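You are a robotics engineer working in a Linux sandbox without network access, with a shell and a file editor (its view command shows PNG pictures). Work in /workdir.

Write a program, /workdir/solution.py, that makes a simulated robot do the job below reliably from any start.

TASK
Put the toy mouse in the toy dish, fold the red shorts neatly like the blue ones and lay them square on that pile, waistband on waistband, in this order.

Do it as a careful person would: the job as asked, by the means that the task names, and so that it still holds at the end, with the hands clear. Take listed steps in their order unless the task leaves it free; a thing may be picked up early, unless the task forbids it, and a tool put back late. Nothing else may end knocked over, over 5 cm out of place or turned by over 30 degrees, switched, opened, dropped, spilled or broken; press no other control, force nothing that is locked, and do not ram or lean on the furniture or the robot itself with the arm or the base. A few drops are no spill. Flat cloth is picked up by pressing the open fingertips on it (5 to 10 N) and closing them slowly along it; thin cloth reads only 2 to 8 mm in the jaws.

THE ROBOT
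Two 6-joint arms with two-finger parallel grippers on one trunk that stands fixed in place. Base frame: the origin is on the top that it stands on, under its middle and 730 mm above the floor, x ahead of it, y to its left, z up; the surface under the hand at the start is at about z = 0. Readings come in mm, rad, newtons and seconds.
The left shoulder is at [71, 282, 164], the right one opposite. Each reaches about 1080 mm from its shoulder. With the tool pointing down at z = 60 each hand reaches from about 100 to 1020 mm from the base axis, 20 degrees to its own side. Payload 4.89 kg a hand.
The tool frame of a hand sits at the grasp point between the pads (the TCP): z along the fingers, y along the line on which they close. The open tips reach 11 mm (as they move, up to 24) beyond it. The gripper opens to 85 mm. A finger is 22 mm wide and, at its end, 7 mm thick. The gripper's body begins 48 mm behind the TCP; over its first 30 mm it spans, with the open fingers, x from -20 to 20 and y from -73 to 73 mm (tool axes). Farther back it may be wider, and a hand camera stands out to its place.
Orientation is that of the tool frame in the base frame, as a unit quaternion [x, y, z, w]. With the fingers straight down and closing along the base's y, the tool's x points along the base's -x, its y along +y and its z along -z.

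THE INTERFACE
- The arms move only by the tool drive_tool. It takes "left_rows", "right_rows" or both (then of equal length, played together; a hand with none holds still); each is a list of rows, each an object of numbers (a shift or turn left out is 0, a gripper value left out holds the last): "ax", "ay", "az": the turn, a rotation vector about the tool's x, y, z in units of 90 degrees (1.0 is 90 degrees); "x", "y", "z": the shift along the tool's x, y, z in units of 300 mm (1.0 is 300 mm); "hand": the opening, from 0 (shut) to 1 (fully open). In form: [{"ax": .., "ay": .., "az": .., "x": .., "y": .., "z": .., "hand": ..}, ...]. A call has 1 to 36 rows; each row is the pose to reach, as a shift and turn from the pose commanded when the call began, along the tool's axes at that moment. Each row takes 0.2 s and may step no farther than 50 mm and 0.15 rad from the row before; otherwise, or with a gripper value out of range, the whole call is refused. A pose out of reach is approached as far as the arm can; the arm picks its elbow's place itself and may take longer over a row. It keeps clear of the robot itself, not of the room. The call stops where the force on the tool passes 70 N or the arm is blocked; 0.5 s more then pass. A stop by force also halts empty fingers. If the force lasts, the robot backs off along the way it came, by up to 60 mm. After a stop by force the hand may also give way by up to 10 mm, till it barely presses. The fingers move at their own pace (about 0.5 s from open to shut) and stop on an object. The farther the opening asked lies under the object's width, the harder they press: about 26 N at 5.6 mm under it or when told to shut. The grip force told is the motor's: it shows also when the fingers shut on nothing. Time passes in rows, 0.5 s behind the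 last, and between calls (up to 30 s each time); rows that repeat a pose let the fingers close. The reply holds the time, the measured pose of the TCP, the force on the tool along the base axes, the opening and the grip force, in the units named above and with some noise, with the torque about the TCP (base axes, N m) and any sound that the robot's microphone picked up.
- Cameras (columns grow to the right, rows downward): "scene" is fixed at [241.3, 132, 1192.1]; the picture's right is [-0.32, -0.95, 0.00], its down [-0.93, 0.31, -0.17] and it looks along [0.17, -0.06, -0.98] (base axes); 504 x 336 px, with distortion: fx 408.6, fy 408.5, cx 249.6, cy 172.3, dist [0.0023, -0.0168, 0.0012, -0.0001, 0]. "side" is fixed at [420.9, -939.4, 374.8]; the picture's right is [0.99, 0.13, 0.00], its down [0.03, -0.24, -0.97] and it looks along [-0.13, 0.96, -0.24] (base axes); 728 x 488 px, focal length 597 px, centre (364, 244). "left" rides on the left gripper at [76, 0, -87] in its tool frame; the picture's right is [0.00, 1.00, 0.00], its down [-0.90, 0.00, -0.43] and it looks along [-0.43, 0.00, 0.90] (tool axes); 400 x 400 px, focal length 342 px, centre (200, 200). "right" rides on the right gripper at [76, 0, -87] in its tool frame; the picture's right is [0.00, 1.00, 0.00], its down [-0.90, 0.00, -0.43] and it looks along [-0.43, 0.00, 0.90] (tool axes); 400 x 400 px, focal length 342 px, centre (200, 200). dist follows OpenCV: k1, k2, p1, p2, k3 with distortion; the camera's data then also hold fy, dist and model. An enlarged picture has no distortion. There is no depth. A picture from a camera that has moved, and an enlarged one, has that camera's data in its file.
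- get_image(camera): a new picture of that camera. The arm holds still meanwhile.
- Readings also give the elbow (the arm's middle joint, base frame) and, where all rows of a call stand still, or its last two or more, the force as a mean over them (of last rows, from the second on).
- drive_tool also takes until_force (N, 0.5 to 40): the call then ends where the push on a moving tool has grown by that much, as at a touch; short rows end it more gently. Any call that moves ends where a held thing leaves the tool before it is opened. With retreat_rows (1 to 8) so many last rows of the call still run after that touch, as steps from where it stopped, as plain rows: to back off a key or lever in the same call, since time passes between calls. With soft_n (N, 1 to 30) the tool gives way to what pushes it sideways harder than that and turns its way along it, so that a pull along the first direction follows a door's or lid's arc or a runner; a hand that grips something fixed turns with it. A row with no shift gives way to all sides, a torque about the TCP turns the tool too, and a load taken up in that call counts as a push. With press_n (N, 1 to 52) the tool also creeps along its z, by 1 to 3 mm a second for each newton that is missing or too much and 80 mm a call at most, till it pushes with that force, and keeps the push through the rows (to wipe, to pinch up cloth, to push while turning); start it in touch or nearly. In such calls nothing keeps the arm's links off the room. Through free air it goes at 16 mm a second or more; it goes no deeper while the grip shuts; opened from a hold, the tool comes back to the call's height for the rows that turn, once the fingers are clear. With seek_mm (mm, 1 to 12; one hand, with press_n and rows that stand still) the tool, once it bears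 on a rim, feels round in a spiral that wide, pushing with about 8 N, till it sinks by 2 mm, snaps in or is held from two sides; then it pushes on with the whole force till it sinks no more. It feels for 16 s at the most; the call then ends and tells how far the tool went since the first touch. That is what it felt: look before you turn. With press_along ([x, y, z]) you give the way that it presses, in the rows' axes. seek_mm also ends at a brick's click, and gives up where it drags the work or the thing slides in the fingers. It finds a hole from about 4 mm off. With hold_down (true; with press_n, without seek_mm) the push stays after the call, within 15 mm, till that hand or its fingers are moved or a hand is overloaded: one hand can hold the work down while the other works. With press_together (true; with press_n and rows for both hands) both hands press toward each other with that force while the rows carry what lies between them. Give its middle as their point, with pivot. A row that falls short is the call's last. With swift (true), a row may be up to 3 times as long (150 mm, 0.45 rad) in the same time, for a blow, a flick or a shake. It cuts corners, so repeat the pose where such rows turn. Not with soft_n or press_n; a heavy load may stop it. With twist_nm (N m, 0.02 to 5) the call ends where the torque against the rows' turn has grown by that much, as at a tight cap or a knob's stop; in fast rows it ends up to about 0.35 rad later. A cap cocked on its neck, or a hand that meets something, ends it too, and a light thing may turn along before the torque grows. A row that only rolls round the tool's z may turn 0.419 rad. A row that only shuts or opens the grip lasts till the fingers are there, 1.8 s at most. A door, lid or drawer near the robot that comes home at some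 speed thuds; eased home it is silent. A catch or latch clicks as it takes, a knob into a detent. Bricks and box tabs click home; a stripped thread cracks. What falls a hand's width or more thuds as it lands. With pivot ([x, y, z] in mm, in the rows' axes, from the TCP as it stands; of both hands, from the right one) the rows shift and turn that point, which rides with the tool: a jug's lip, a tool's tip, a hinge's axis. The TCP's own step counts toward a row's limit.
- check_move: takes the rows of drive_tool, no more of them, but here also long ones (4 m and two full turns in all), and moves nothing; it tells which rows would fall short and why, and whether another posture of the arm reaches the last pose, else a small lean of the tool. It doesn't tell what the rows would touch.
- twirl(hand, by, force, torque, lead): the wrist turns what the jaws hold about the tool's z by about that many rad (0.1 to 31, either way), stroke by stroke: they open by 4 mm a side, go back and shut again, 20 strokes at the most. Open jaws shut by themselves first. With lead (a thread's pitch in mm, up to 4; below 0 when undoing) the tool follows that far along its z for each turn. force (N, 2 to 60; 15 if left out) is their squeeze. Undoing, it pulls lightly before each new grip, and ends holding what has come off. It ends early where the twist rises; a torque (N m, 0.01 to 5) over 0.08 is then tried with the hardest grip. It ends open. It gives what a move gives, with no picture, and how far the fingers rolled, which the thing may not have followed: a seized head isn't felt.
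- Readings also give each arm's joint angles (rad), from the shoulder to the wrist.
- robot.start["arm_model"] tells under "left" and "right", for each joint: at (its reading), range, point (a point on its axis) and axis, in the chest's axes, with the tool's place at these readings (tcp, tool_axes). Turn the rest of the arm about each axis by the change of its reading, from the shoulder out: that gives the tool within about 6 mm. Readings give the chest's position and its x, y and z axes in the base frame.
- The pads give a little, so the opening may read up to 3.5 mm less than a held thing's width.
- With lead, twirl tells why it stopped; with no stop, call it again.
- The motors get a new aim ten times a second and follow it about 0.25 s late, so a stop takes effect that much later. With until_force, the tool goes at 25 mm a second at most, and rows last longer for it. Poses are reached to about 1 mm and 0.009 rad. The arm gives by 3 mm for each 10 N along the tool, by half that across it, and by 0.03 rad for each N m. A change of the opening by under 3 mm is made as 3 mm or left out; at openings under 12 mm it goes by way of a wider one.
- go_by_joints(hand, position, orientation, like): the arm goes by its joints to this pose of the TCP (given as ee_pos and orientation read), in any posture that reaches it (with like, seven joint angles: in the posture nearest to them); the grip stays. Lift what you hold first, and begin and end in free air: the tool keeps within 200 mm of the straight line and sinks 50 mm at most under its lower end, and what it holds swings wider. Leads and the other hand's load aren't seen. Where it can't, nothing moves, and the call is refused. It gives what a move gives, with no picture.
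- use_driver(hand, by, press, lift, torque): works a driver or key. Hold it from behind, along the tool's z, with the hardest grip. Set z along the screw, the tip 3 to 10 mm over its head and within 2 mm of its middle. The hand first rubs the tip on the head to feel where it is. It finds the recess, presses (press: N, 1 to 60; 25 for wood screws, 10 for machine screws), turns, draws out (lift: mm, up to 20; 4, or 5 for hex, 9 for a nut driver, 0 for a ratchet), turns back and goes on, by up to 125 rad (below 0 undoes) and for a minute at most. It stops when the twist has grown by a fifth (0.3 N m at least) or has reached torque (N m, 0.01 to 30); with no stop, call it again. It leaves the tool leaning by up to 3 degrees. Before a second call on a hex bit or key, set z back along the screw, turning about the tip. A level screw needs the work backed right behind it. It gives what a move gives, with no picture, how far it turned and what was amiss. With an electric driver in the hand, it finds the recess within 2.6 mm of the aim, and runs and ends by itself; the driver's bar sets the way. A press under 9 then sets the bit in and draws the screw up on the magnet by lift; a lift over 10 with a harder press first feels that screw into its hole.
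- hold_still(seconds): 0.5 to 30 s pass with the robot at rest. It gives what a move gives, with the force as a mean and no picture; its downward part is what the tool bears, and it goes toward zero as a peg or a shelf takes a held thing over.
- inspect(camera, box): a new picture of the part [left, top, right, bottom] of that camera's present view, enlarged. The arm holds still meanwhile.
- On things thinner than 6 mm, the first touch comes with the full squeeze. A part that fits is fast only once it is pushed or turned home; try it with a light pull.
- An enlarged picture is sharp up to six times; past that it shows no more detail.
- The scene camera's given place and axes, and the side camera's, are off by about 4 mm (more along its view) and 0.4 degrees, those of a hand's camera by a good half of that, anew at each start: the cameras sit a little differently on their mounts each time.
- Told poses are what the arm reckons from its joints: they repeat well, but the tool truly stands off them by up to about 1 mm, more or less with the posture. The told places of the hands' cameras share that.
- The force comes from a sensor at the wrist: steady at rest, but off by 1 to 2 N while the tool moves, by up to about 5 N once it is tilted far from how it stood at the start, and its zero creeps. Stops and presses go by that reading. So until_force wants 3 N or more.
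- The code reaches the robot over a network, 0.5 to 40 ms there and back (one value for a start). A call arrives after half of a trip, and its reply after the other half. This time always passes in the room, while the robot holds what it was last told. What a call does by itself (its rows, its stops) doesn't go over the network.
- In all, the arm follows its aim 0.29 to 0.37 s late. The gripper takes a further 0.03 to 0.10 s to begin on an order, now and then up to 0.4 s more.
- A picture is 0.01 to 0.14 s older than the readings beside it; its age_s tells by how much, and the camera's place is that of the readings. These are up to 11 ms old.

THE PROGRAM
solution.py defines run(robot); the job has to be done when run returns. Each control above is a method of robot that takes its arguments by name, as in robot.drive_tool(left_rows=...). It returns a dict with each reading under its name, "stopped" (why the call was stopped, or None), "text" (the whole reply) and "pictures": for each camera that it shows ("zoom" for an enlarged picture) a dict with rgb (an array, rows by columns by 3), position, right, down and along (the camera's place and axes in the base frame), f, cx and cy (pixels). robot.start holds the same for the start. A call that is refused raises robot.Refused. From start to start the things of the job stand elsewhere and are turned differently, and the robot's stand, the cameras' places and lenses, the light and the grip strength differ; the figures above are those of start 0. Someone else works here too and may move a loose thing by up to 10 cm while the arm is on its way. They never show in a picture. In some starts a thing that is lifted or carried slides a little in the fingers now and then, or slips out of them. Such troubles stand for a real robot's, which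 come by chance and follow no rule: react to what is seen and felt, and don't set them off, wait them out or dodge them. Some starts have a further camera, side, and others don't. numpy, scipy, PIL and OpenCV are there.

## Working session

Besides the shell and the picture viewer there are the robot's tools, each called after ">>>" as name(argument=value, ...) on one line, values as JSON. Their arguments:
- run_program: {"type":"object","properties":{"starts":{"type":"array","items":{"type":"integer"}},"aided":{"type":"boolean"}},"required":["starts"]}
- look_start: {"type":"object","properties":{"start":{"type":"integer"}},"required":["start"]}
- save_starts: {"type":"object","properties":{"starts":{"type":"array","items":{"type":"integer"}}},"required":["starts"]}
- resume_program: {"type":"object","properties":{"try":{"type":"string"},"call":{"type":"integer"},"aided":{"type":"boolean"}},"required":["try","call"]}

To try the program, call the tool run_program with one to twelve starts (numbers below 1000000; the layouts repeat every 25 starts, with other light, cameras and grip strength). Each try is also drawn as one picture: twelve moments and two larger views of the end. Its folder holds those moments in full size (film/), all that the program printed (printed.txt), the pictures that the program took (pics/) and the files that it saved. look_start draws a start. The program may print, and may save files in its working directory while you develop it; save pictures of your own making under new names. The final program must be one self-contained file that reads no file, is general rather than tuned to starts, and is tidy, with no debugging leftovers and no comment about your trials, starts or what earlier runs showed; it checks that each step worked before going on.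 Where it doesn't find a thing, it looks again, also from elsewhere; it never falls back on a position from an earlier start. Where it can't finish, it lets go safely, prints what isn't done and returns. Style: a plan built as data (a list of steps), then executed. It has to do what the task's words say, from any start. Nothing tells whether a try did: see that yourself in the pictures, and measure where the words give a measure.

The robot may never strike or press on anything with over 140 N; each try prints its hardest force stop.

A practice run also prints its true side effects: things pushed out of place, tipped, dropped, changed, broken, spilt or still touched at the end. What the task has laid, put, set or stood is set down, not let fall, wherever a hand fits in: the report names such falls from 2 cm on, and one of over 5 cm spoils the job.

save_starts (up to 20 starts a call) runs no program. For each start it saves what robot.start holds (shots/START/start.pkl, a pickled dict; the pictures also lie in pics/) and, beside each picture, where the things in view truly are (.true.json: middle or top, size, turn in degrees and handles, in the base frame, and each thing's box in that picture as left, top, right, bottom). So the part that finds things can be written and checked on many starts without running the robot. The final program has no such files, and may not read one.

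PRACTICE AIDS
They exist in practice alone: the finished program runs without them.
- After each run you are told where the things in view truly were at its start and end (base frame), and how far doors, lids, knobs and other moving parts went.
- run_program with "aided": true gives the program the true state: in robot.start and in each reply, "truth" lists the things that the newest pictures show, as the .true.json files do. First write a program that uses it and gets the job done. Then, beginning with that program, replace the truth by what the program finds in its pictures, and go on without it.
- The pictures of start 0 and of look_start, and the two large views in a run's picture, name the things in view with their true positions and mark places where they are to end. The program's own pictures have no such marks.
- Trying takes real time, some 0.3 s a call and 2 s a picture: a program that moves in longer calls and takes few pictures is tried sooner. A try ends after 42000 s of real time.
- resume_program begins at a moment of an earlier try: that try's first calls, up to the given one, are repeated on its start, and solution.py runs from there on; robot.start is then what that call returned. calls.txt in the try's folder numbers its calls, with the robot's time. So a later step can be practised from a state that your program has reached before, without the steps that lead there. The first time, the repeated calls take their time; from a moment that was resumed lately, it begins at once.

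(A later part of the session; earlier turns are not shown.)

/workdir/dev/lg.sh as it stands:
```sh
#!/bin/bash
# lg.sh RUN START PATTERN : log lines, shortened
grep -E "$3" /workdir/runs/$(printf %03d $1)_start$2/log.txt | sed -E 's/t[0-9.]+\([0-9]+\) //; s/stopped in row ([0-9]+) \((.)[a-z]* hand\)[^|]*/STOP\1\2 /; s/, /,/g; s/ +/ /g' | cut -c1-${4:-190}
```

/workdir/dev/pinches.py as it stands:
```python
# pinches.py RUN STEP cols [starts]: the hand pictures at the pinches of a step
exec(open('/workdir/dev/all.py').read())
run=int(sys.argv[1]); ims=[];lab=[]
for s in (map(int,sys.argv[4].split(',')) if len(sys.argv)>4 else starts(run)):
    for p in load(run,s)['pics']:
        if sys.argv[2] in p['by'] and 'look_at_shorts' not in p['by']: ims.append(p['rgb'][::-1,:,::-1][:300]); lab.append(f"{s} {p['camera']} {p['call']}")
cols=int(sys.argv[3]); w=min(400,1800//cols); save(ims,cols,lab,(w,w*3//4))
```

>>> run_program(starts=[0,2,3,5,8,9,12,20], aided=true)

```text
start 0: the program ran to its end; ended at 195 s after 123 calls; force stops 0; side effects: none; picture: runs/031_start0/film.png
truly, at the start (base frame, mm): toy mouse middle [810.0, 319.0, 45.0], turned 82.0 degrees; toy dish top [243.0, -255.0, 4.0], turned 23.0 degrees; red shorts middle [377.0, 170.0, 34.0], its own corners (two of the hem, then the upper outer ends) [[398.0, 128.0, 1.0], [492.0, 218.0, 1.0], [425.0, 297.0, 5.0], [295.0, 224.0, 2.0]], the middle of its top edge [422.0, 234.0, 1.0], 18% lying open
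truly, at the end (base frame, mm): toy mouse middle [244.0, -259.0, 17.0], turned 25.0 degrees; toy dish top [243.0, -255.0, 4.0], turned 23.0 degrees; red shorts middle [733.0, 300.0, 46.0], its own corners (two of the hem, then the upper outer ends) [[897.0, 303.0, 34.0], [907.0, 282.0, 47.0], [848.0, 352.0, 41.0], [784.0, 327.0, 76.0]], the middle of its top edge [757.0, 495.0, 47.0], 28% lying open
spread own -188,-479 -19,-2 324,-121 259,-472 neck 295,-308 top 31 open 0.87
drape own 271,188 286,172 189,-268 154,-216 neck 0,-286 top 65 open 0.49
end own 271,188 292,179 202,193 170,131 neck 39,239 top 107 open 0.28
real 1308 s

start 2: the program ran to its end; ended at 90 s after 60 calls; force stops 0; side effects: clean shorts is still touched; picture: runs/031_start2/film.png
truly, at the start (base frame, mm): toy mouse middle [659.0, 310.0, 45.0], turned 81.0 degrees; toy dish top [103.0, -188.0, 4.0], turned 58.0 degrees; red shorts middle [276.0, 151.0, 34.0], its own corners (two of the hem, then the upper outer ends) [[299.0, 111.0, 1.0], [388.0, 206.0, 1.0], [316.0, 281.0, 5.0], [191.0, 199.0, 2.0]], the middle of its top edge [317.0, 217.0, 1.0], 18% lying open; folded blue shorts middle [630.0, 338.0, 24.0], turned -43.0 degrees; folded blue shorts middle [627.0, 316.0, 8.0], turned -45.0 degrees
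truly, at the end (base frame, mm): toy mouse middle [96.0, -190.0, 17.0], turned -121.0 degrees; toy dish top [103.0, -188.0, 4.0], turned 58.0 degrees; red shorts middle [331.0, 459.0, 247.0], its own corners (two of the hem, then the upper outer ends) [[234.0, 269.0, 12.0], [514.0, 603.0, 22.0], [441.0, 601.0, 468.0], [195.0, 340.0, 449.0]], the middle of its top edge [284.0, 505.0, 423.0], 16% lying open
FAILED Trouble('a move ended short (out of reach)') ['spread_by', 'hang_and_lay', 'move', 'follow', 'play']
real 578 s

start 3: the program ran to its end; ended at 185 s after 117 calls; force stops 0; side effects: clean shorts is still touched; picture: runs/031_start3/film.png
truly, at the start (base frame, mm): toy mouse middle [753.0, 433.0, 45.0], turned 77.0 degrees; toy dish top [334.0, -218.0, 4.0], turned 53.0 degrees; red shorts middle [375.0, 217.0, 34.0], its own corners (two of the hem, then the upper outer ends) [[393.0, 174.0, 1.0], [493.0, 257.0, 1.0], [431.0, 341.0, 5.0], [296.0, 276.0, 2.0]], the middle of its top edge [424.0, 277.0, 1.0], 18% lying open; folded blue shorts middle [725.0, 463.0, 24.0], turned -47.0 degrees; folded blue shorts middle [719.0, 441.0, 8.0], turned -49.0 degrees; toy dish middle [334.0, -218.0, 15.0], turned 53.0 degrees
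truly, at the end (base frame, mm): toy mouse middle [334.0, -214.0, 17.0], turned -127.0 degrees; toy dish top [334.0, -218.0, 4.0], turned 53.0 degrees; red shorts middle [581.0, 354.0, 30.0], its own corners (two of the hem, then the upper outer ends) [[831.0, 401.0, 34.0], [839.0, 380.0, 37.0], [477.0, 221.0, 127.0], [485.0, 221.0, 75.0]], the middle of its top edge [378.0, 249.0, 28.0], 43% lying open; folded blue shorts middle [719.0, 441.0, 8.0], turned -49.0 degrees; folded blue shorts middle [725.0, 463.0, 24.0], turned -47.0 degrees
spread own -13,-472 29,-46 425,-52 430,-409 neck 435,-242 top 41 open 0.84
drape own 277,174 298,166 183,-265 154,-259 neck -6,-266 top 57 open 0.48
FAILED Trouble('a move ended short (stopped in row 5 (left hand): the held thing left the tool; the commanded pose is now the measured one)') ['turn_waist', 'carry', 'follow', 'play']
real 1167 s

start 5: the program ran to its end; ended at 167 s after 116 calls; force stops 0; side effects: clean shorts is still touched; picture: runs/031_start5/film.png
truly, at the start (base frame, mm): toy mouse middle [387.0, 570.0, 45.0], turned 133.0 degrees; toy dish top [461.0, -193.0, 4.0], turned 77.0 degrees; red shorts middle [326.0, 190.0, 34.0], its own corners (two of the hem, then the upper outer ends) [[373.0, 187.0, 1.0], [344.0, 314.0, 1.0], [242.0, 297.0, 5.0], [238.0, 147.0, 2.0]], the middle of its top edge [295.0, 262.0, 1.0], 18% lying open; toy dish middle [461.0, -193.0, 15.0], turned 77.0 degrees
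truly, at the end (base frame, mm): toy mouse middle [460.0, -198.0, 17.0], turned -102.0 degrees; toy dish top [461.0, -193.0, 4.0], turned 77.0 degrees; red shorts middle [294.0, 118.0, 199.0], its own corners (two of the hem, then the upper outer ends) [[183.0, 61.0, 11.0], [488.0, 98.0, 211.0], [428.0, 152.0, 95.0], [233.0, 186.0, 15.0]], the middle of its top edge [286.0, 59.0, 74.0], 15% lying open
spread own -83,-391 371,-411 258,-4 -74,-14 neck 77,-13 top 44 open 0.80
FAILED Trouble('no clear way for the arms') ['drape', 'hang_and_lay', 'move']
real 1218 s

start 8: the program ran to its end; ended at 204 s after 122 calls; force stops 0; side effects: none; picture: runs/031_start8/film.png
truly, at the start (base frame, mm): toy mouse middle [566.0, 360.0, 45.0], turned 133.0 degrees; toy dish top [662.0, -345.0, 4.0], turned 123.0 degrees; red shorts middle [354.0, -32.0, 34.0], its own corners (two of the hem, then the upper outer ends) [[396.0, -51.0, 1.0], [414.0, 78.0, 1.0], [312.0, 98.0, 5.0], [256.0, -41.0, 2.0]], the middle of its top edge [349.0, 46.0, 1.0], 18% lying open; toy dish middle [662.0, -345.0, 15.0], turned 123.0 degrees; folded blue shorts middle [526.0, 355.0, 24.0], turned 9.0 degrees; folded blue shorts middle [536.0, 339.0, 8.0], turned 6.0 degrees
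truly, at the end (base frame, mm): toy mouse middle [661.0, -345.0, 17.0], turned 124.0 degrees; toy dish top [662.0, -345.0, 4.0], turned 123.0 degrees; red shorts middle [510.0, 319.0, 43.0], its own corners (two of the hem, then the upper outer ends) [[647.0, 412.0, 35.0], [656.0, 396.0, 51.0], [550.0, 456.0, 33.0], [532.0, 438.0, 56.0]], the middle of its top edge [370.0, 442.0, 50.0], 29% lying open
spread own -207,-464 -204,-13 231,-53 229,-401 neck 233,-242 top 33 open 0.87
drape own 290,174 293,157 183,-265 163,-260 neck -1,-257 top 61 open 0.47
end own 290,174 296,157 200,232 180,217 neck 20,245 top 70 open 0.29
real 1346 s

start 9: the program ran to its end; ended at 215 s after 137 calls; force stops 0; side effects: none; picture: runs/031_start9/film.png
truly, at the start (base frame, mm): toy mouse middle [423.0, 424.0, 45.0], turned 136.0 degrees; toy dish top [600.0, -395.0, 4.0], turned 109.0 degrees; red shorts middle [337.0, 25.0, 34.0], its own corners (two of the hem, then the upper outer ends) [[382.0, 12.0, 1.0], [379.0, 142.0, 1.0], [275.0, 146.0, 5.0], [242.0, 0.0, 2.0]], the middle of its top edge [320.0, 101.0, 1.0], 18% lying open; folded blue shorts middle [383.0, 417.0, 24.0], turned 12.0 degrees; folded blue shorts middle [392.0, 403.0, 8.0], turned 9.0 degrees; toy dish middle [600.0, -395.0, 15.0], turned 109.0 degrees
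truly, at the end (base frame, mm): toy mouse middle [599.0, -395.0, 17.0], turned 108.0 degrees; toy dish top [600.0, -395.0, 4.0], turned 109.0 degrees; red shorts middle [387.0, 338.0, 48.0], its own corners (two of the hem, then the upper outer ends) [[512.0, 463.0, 34.0], [511.0, 457.0, 46.0], [363.0, 404.0, 46.0], [294.0, 306.0, 60.0]], the middle of its top edge [248.0, 488.0, 47.0], 26% lying open
trouble the jaws missed the mouse
spread own -105,-487 -52,-40 345,-48 342,-410 neck 341,-233 top 36 open 0.83
drape own 293,160 288,155 182,-279 177,-255 neck -8,-297 top 60 open 0.48
end own 294,159 292,154 136,133 48,52 neck 41,239 top 103 open 0.26
real 1311 s

start 12: the program ran to its end; ended at 197 s after 124 calls; force stops 0; side effects: none; picture: runs/031_start12/film.png
truly, at the start (base frame, mm): toy mouse middle [760.0, 404.0, 45.0], turned 79.0 degrees; toy dish top [253.0, -184.0, 4.0], turned 52.0 degrees; red shorts middle [456.0, 170.0, 34.0], its own corners (two of the hem, then the upper outer ends) [[481.0, 130.0, 1.0], [566.0, 229.0, 1.0], [490.0, 301.0, 5.0], [368.0, 214.0, 2.0]], the middle of its top edge [494.0, 238.0, 1.0], 18% lying open; toy dish middle [253.0, -184.0, 15.0], turned 52.0 degrees; folded blue shorts middle [731.0, 434.0, 24.0], turned -45.0 degrees; folded blue shorts middle [728.0, 410.0, 8.0], turned -47.0 degrees
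truly, at the end (base frame, mm): toy mouse middle [249.0, -183.0, 17.0], turned -129.0 degrees; toy dish top [253.0, -184.0, 4.0], turned 52.0 degrees; red shorts middle [689.0, 417.0, 42.0], its own corners (two of the hem, then the upper outer ends) [[847.0, 368.0, 34.0], [839.0, 359.0, 46.0], [827.0, 468.0, 35.0], [780.0, 455.0, 51.0]], the middle of its top edge [715.0, 599.0, 44.0], 29% lying open
spread own -5,-479 40,-54 436,-75 420,-434 neck 433,-265 top 34 open 0.88
drape own 284,177 280,164 181,-271 163,-257 neck -6,-274 top 64 open 0.48
end own 284,177 284,165 199,234 175,191 neck 27,247 top 65 open 0.29
real 1366 s

start 20: the program ran to its end; ended at 199 s after 127 calls; force stops 0; side effects: none; picture: runs/031_start20/film.png
truly, at the start (base frame, mm): toy mouse middle [717.0, 453.0, 45.0], turned 76.0 degrees; toy dish top [296.0, -122.0, 4.0], turned 25.0 degrees; red shorts middle [371.0, 241.0, 34.0], its own corners (two of the hem, then the upper outer ends) [[391.0, 199.0, 1.0], [487.0, 288.0, 1.0], [420.0, 368.0, 5.0], [289.0, 295.0, 2.0]], the middle of its top edge [417.0, 304.0, 1.0], 18% lying open; toy dish middle [296.0, -122.0, 15.0], turned 25.0 degrees; folded blue shorts middle [690.0, 484.0, 24.0], turned -48.0 degrees; folded blue shorts middle [682.0, 463.0, 8.0], turned -50.0 degrees
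truly, at the end (base frame, mm): toy mouse middle [294.0, -122.0, 17.0], turned 23.0 degrees; toy dish top [296.0, -122.0, 4.0], turned 25.0 degrees; red shorts middle [633.0, 448.0, 48.0], its own corners (two of the hem, then the upper outer ends) [[793.0, 413.0, 34.0], [806.0, 394.0, 38.0], [684.0, 506.0, 42.0], [650.0, 483.0, 70.0]], the middle of its top edge [682.0, 650.0, 64.0], 28% lying open
spread own 32,-429 49,0 481,-40 473,-397 neck 475,-226 top 57 open 0.86
drape own 277,167 299,164 192,-268 167,-257 neck 4,-294 top 58 open 0.50
end own 277,168 300,164 135,150 129,109 neck 27,245 top 127 open 0.28
real 1309 s
```

```bash
cd /workdir && python3 dev/views.py 31 2,3 4 && cp v/a.png v/b.png && python3 dev/views.py 31 4,5 4 330
```

```text
(no output)
```

View /workdir/v/b.png

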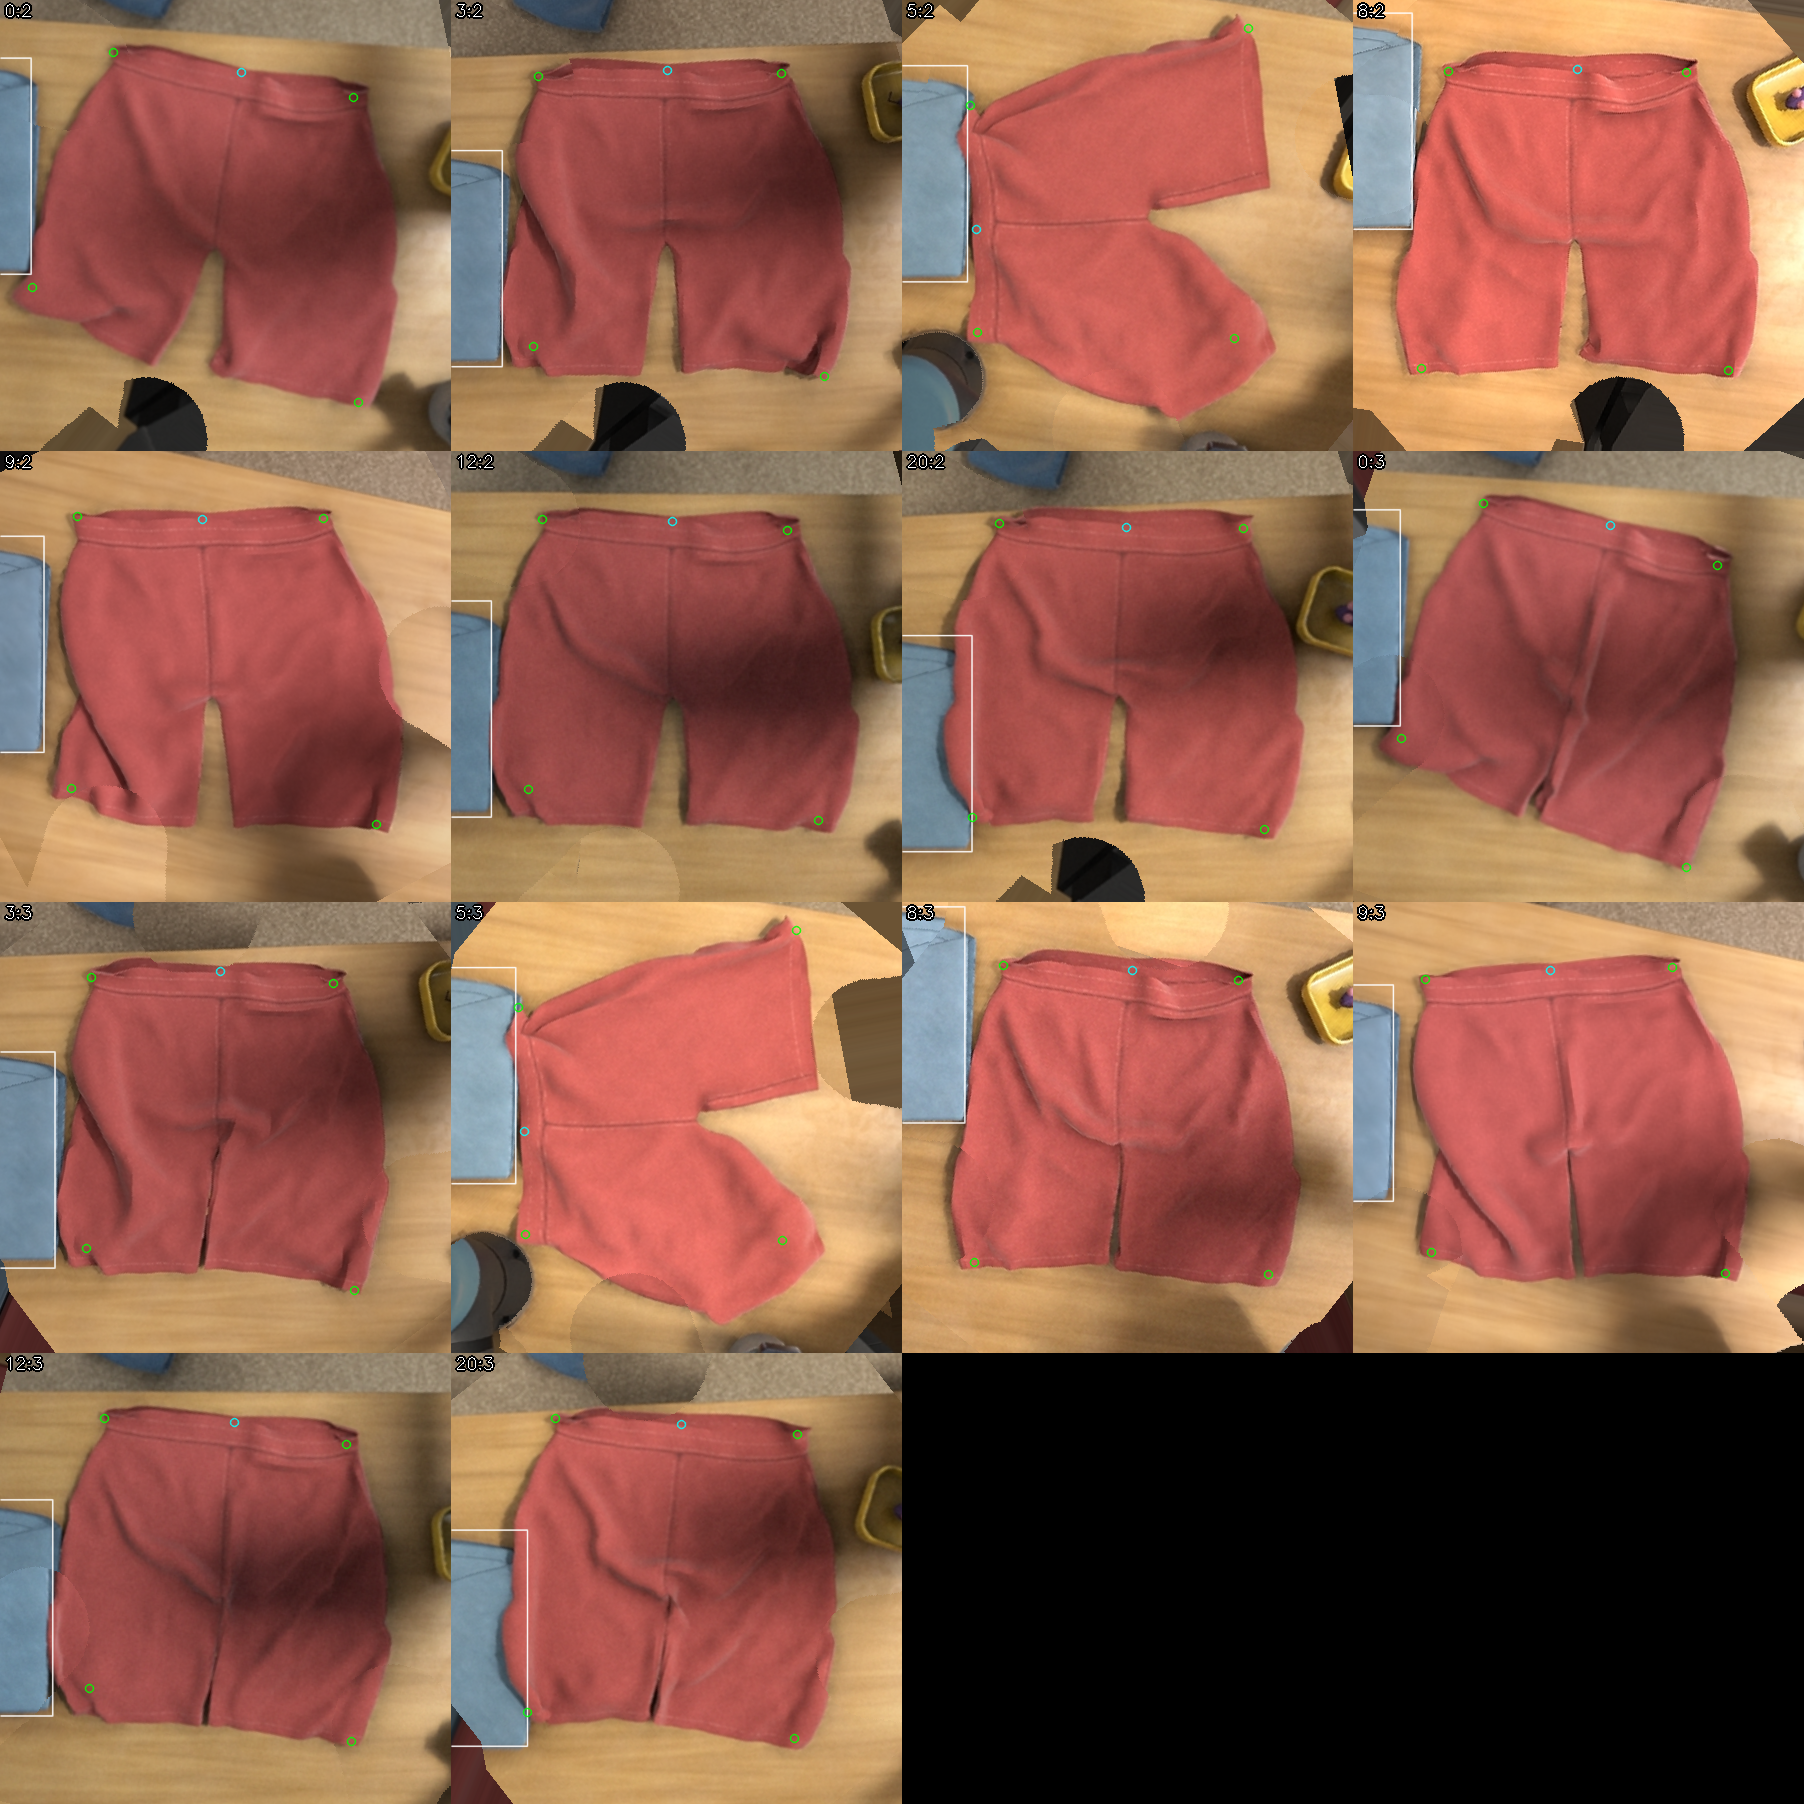

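View /workdir/v/a.png

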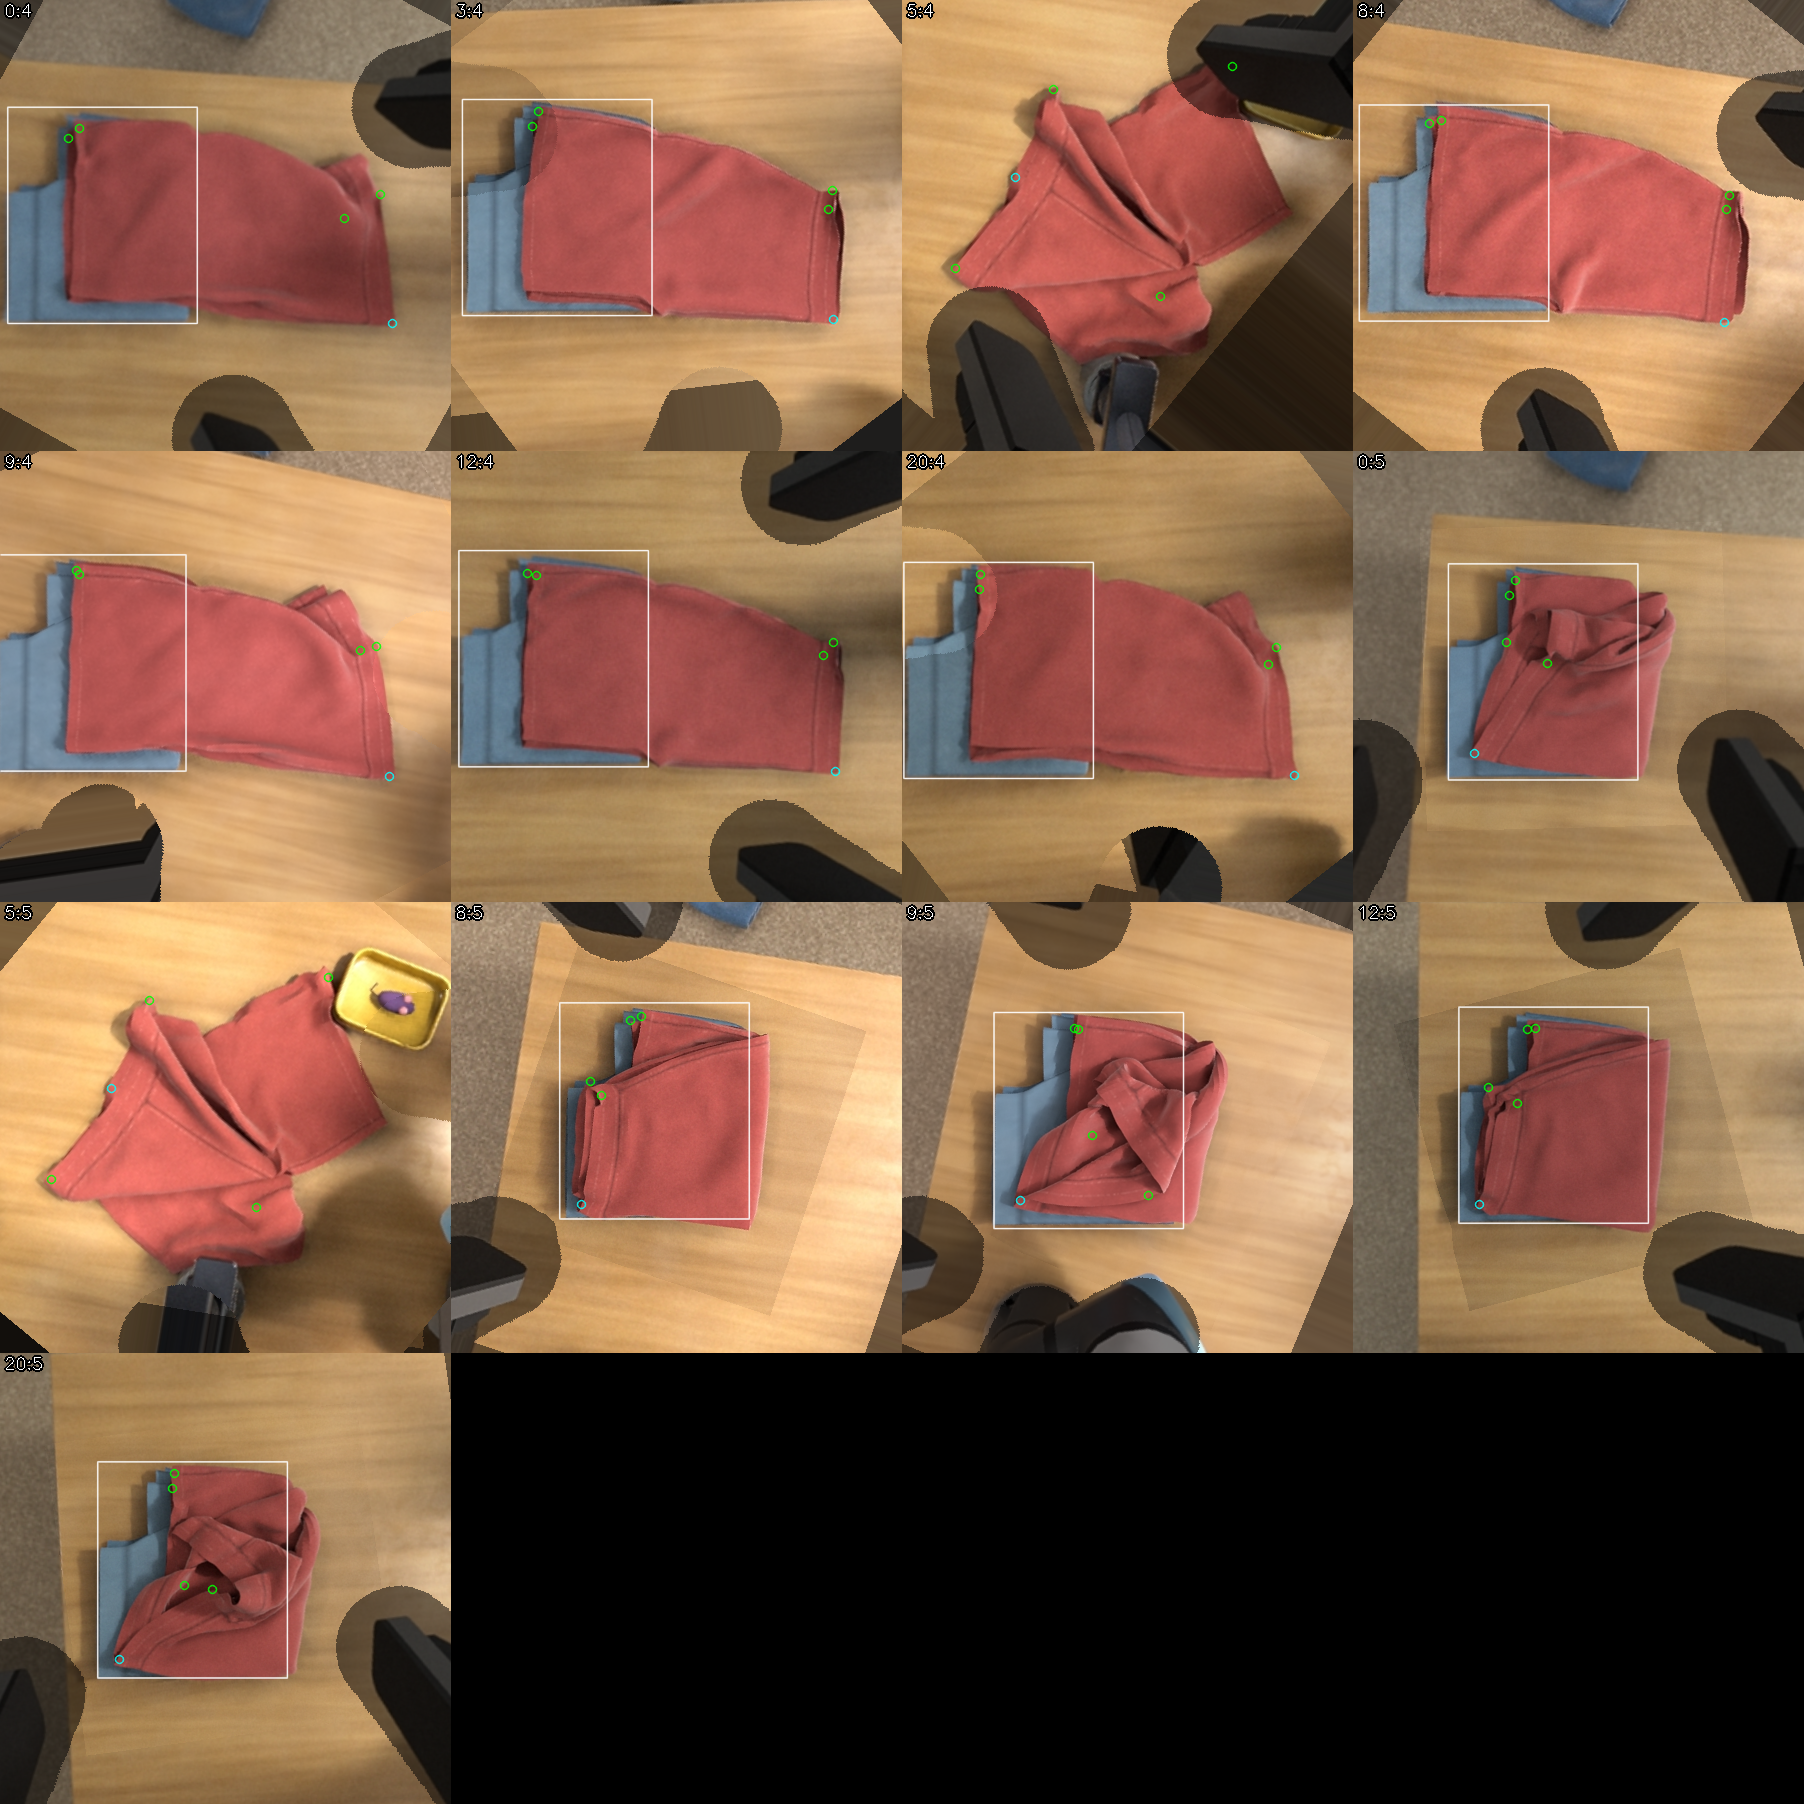

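```bash
cd /workdir && for s in 0 3 8 9 12 20; do echo == $s; dev/lg.sh 31 $s 'RELEASE' | tr '\n' ';'; echo; grep -E "pinch<take<drape" runs/031_start$s/log.txt | tail -1 | sed -E 's/.*drape//' | cut -c1-160; done; echo; dev/lg.sh 31 2 'spread_by|hang_and' 200 | tail -8; dev/lg.sh 31 3 'turn_waist' 200 | tail -4; python3 dev/pinches.py 31 drape 6 0,3,8,9,12,20
```

```text
== 0
RELEASE ['left'] [4.0,85.1] span 638;RELEASE ('left','right') [4.3,3.6] span 342;RELEASE ['left'] [7.3,31.7] span 899;RELEASE ('left','right') [7.3,7.6] span 438;RELEASE ['right'] [7.9,4.0] span 148;RELEASE ['left'] [7.9,32.0] span 243;
  | l [352, 264, 26, 34, -1, 0] F[-0.1 -0.2 -0.6] o6.9 | r [582, -70, 26, -146, 1, 0] F[ 0.   0.2 -0.1] o8.2
== 3
RELEASE ['left'] [4.8,85.1] span 704;RELEASE ('left','right') [9.5,3.9] span 349;RELEASE ['left'] [2.8,31.9] span 962;RELEASE ('left','right') [4.8,5.9] span 412;
  | l [371, 318, 26, -141, -1, 0] F[-0.4 -0.1 -0.6] o4.5 | r [623, 16, 26, -140, 0, 0] F[0.  0.4 0. ] o5.6
== 8
RELEASE ['left'] [4.0,85.1] span 572;RELEASE ('left','right') [5.3,9.2] span 340;RELEASE ['left'] [4.4,85.1] span 603;RELEASE ('left','right') [4.8,5.5] span 417;RELEASE ['right'] [3.3,5.3] span 148;RELEASE ['left'] [3.3,31.9] span 243;
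  | l [239, -47, 25, 96, 0, 0] F[ 0.3 -0.1 -0.4] o4.8 | r [639, -7, 25, 96, 0, 0] F[ 0.4  0.3 -0.6] o9.2
== 9
RELEASE ['left'] [2.8,85.2] span 680;RELEASE ('left','right') [2.8,2.8] span 343;RELEASE ['left'] [2.8,85.2] span 643;RELEASE ('left','right') [4.0,3.1] span 452;RELEASE ['right'] [3.1,2.8] span 148;RELEASE ['left'] [3.1,31.6] span 243;
  | l [230, -38, 25, 108, 0, 0] F[ 0.  -0.3 -0.8] o4.0 | r [622, 91, 24, -72, 0, 0] F[-0.6 -0.3 -1.6] o8.1
== 12
RELEASE ['left'] [6.7,85.3] span 700;RELEASE ('left','right') [4.3,4.3] span 347;RELEASE ['left'] [2.3,32.5] span 903;RELEASE ('left','right') [4.1,6.7] span 421;RELEASE ['right'] [2.9,7.2] span 148;RELEASE ['left'] [2.9,31.9] span 243;
  | l [369, 271, 27, 40, 0, 0] F[ 0.1 -0.1 -0.4] o3.5 | r [629, -36, 26, -140, 0, 0] F[ 0.3  0.4 -0.3] o6.7
== 20
RELEASE ['left'] [3.5,85.1] span 715;RELEASE ('left','right') [4.5,3.2] span 341;RELEASE ['left'] [2.4,32.3] span 956;RELEASE ('left','right') [4.0,2.9] span 458;RELEASE ['right'] [2.9,2.9] span 148;RELEASE ['left'] [2.9,31.7] span 243;
  | l [386, 330, 25, -143, 0, 0] F[ 0.5  0.  -0.4] o3.5 | r [626, 9, 26, -143, 0, 0] F[-1.   0.3 -0.1] o7.7

57 widen<tauten<hang_and_lay | l [395,385,538,127,2,2] F[-0.9 -0.7 -0.9] o4.4 | r [130,188,537,127,0,10] F[ 0.6 -0.2 -1. ] o3.6
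58 widen<tauten<hang_and_lay | l [399,388,539,127,3,3] F[-1.6 -1.3 -1.3] o4.4 | r [126,184,538,127,-1,10] F[ 1. 0. -1.2] o3.6
59 widen<tauten<hang_and_lay | l [401,390,538,127,4,3] F[-2.9 -1.9 -1.1] o4.4 | r [124,183,538,127,-1,10] F[ 2.6 1.8 -1.2] o3.6
60 hang_and_lay<spread_by<body | l [433,591,460,137,12,14] F[-2. -2.5 -1.6] o4.4 | r [199,336,456,137,-3,18] F[ 1.8 1.3 -0.4] o3.6
 view,outline=j.look_at_shorts(); j.spread_by([j.corner_grip(r) for r in waist_corners(view,outline)])
 File "solution.py",line 1110,in spread_by
 self.pincher.hang_and_lay(path,frame,SPREADING,self.surface)
 File "solution.py",line 799,in hang_and_lay
116 pinch<take<turn_waist | l [331,307,27,-38,0,-13] F[ 3.8 -4. -0.4] o3.6 | r [434,194,26,122,-5,9] F[-2.3 4. 1.1] o6.7
117 carry<turn_waist<body STOP5l | l [372,350,89,-17,0,-6] F[-0.8 -0.5 0. ] o0.0 | r [487,227,89,100,1,8] F[ 0. -0.2 0.1] o5.6
 view,outline=j.look_at_shorts(); report(j,'drape'); j.turn_waist(outline)
 File "solution.py",line 1184,in turn_waist
```

View /workdir/v/a.png

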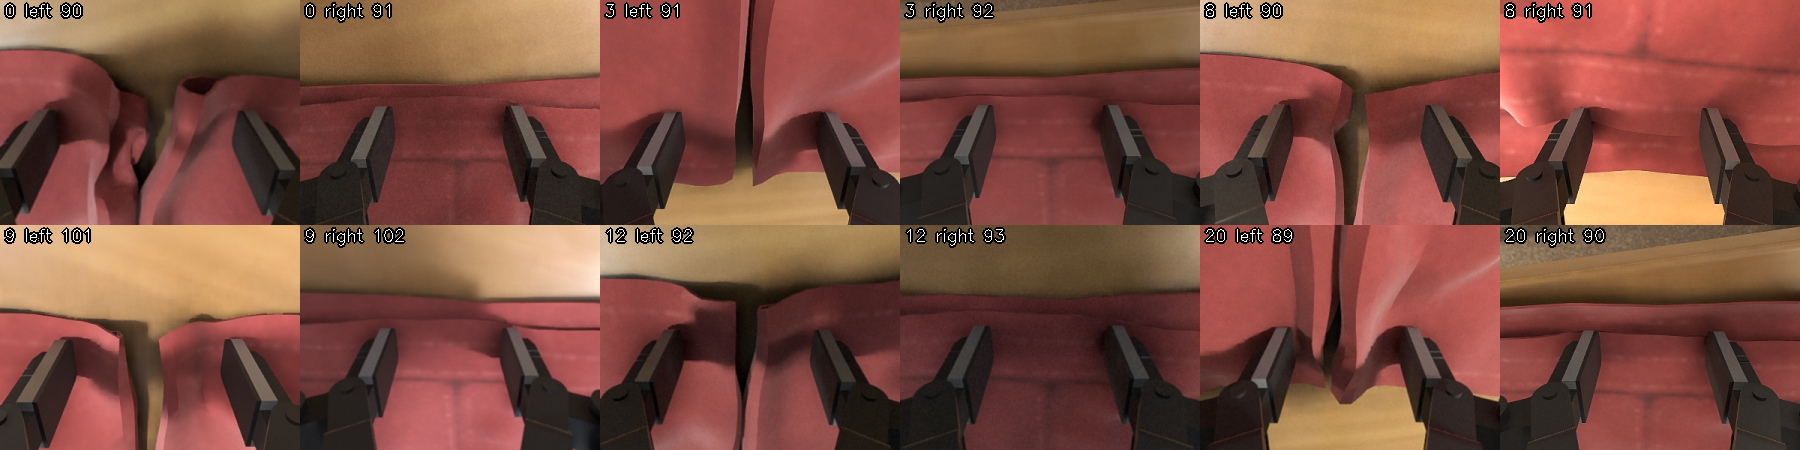

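```bash
cd /workdir && for s in 0 9 20 3 8 12; do echo == $s; awk '/pinch<take<drape/{f=1} f&&/RELEASE/{exit} f' runs/031_start$s/log.txt | grep -E '^[0-9]+ t' | tail -n +4 | python3 -c "
import sys,re,numpy as np
for l in sys.stdin:
    m=re.findall(r'\[([^\]]*)\] F\[([^\]]*)\] o([\d.]+)',l); p=[np.array(x[0].split(','),float) for x in m]; f=[np.array(x[1].split(),float) for x in m]
    d=p[0][:2]-p[1][:2]; s=np.linalg.norm(d)
    print(l.split()[2][:5],'z%d s%.0f p%.1f fz%.1f,%.1f o%s,%s'%(p[1][2],s,(f[1]-f[0])[:2]@d/s/2,f[0][2],f[1][2],m[0][2],m[1][2]),end=' | ')
"; echo; done;  dev/lg.sh 31 2 '^60 ' 300; tail -3 runs/031_start2/calls.txt | cut -c1-400
```

```text
== 0
pinch z-1 s404 p-0.0 fz6.5,6.3 o81.2,55.1 | pinch z3 s405 p0.8 fz7.1,7.2 o14.9,15.8 | pinch z26 s406 p0.1 fz-0.6,-0.1 o6.9,8.2 | carry z353 s393 p0.3 fz-1.4,-1.2 o6.9,8.2 | widen z353 s405 p0.9 fz-1.1,-0.7 o6.9,8.2 | widen z353 s416 p0.9 fz-1.3,-0.8 o6.9,8.2 | widen z354 s426 p1.1 fz-1.1,-0.8 o6.9,8.2 | widen z353 s437 p2.3 fz-1.4,-1.0 o6.9,8.2 | hang_ z12 s439 p1.7 fz1.7,0.3 o7.3,7.6 | 
== 9
pinch z-1 s414 p0.3 fz6.0,5.9 o68.8,54.2 | pinch z3 s413 p-0.5 fz7.4,6.3 o14.9,16.1 | pinch z24 s413 p0.3 fz-0.8,-1.6 o4.0,8.1 | carry z351 s405 p0.9 fz-1.7,-1.5 o4.0,7.8 | widen z352 s415 p0.9 fz-1.6,-0.9 o4.0,7.8 | widen z352 s425 p1.8 fz-1.4,-1.6 o4.0,7.8 | widen z352 s436 p1.3 fz-1.7,-0.4 o4.0,7.8 | widen z351 s448 p2.9 fz-1.2,-0.9 o4.0,7.8 | widen z352 s453 p3.2 fz-1.3,-1.1 o4.0,7.8 | hang_ z14 s452 p3.7 fz-0.4,0.5 o4.0,3.1 | 
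== 20
pinch z-1 s402 p-0.5 fz7.7,5.8 o52.8,54.7 | pinch z4 s402 p-0.3 fz6.9,7.8 o16.0,16.8 | pinch z26 s401 p0.6 fz-0.4,-0.1 o3.5,7.7 | carry z353 s393 p0.3 fz-1.6,-1.6 o3.5,7.7 | widen z353 s404 p0.1 fz-1.0,-1.0 o3.5,7.7 | widen z354 s415 p1.5 fz-1.5,-0.7 o3.5,7.7 | widen z353 s420 p0.5 fz-1.3,-1.1 o3.5,7.7 | widen z353 s430 p0.8 fz-1.4,-1.3 o3.5,7.7 | widen z354 s441 p1.2 fz-0.9,-1.5 o3.5,7.7 | widen z353 s451 p2.2 fz-1.2,-0.2 o3.5,7.7 | widen z353 s455 p4.2 fz-1.5,-0.5 o3.5,7.7 | hang_ z15 s456 p3.0 fz5.2,0.8 o4.0,2.9 | 
== 3
pinch z0 s393 p-0.4 fz7.3,6.1 o66.9,54.3 | pinch z4 s393 p0.6 fz6.4,6.1 o17.9,16.8 | pinch z26 s393 p0.1 fz-0.6,0.0 o4.5,5.6 | carry z353 s387 p0.6 fz-1.6,-1.0 o4.5,5.6 | widen z354 s397 p1.2 fz-0.9,-1.0 o4.5,5.6 | widen z353 s407 p2.2 fz-1.2,-0.3 o4.5,5.6 | widen z354 s412 p4.0 fz-1.3,-0.4 o4.5,5.6 | hang_ z13 s410 p2.7 fz2.0,3.1 o4.8,5.9 | 
== 8
pinch z-1 s402 p-0.0 fz5.4,5.8 o64.5,54.3 | pinch z4 s402 p-0.7 fz6.1,7.8 o17.2,16.7 | pinch z25 s402 p-0.1 fz-0.4,-0.6 o4.8,9.2 | carry z352 s391 p0.5 fz-1.4,-1.5 o4.8,7.9 | widen z352 s401 p0.3 fz-1.0,-0.8 o4.8,7.9 | widen z352 s412 p2.0 fz-1.0,-0.8 o4.8,7.9 | widen z352 s416 p3.1 fz-1.0,-0.9 o4.8,7.9 | hang_ z13 s417 p3.2 fz0.6,1.1 o4.8,5.5 | 
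== 12
pinch z-1 s401 p-0.7 fz6.8,7.2 o64.7,54.8 | pinch z4 s402 p-0.3 fz6.6,7.2 o13.9,14.8 | pinch z26 s402 p0.1 fz-0.4,-0.3 o3.5,6.7 | carry z352 s395 p0.5 fz-1.6,-1.6 o3.5,6.7 | widen z353 s405 p0.9 fz-1.1,-2.0 o3.5,6.7 | widen z353 s416 p1.9 fz-1.1,-1.3 o3.5,6.7 | widen z353 s420 p3.6 fz-1.0,-1.0 o3.5,6.7 | hang_ z14 s420 p2.7 fz4.0,0.3 o4.1,6.7 | 
60 hang_and_lay<spread_by<body | l [433,591,460,137,12,14] F[-2. -2.5 -1.6] o4.4 | r [199,336,456,137,-3,18] F[ 1.8 1.3 -0.4] o3.6
58 86.2 s drive_tool
59 87.2 s drive_tool
60 90.3 s drive_tool
```

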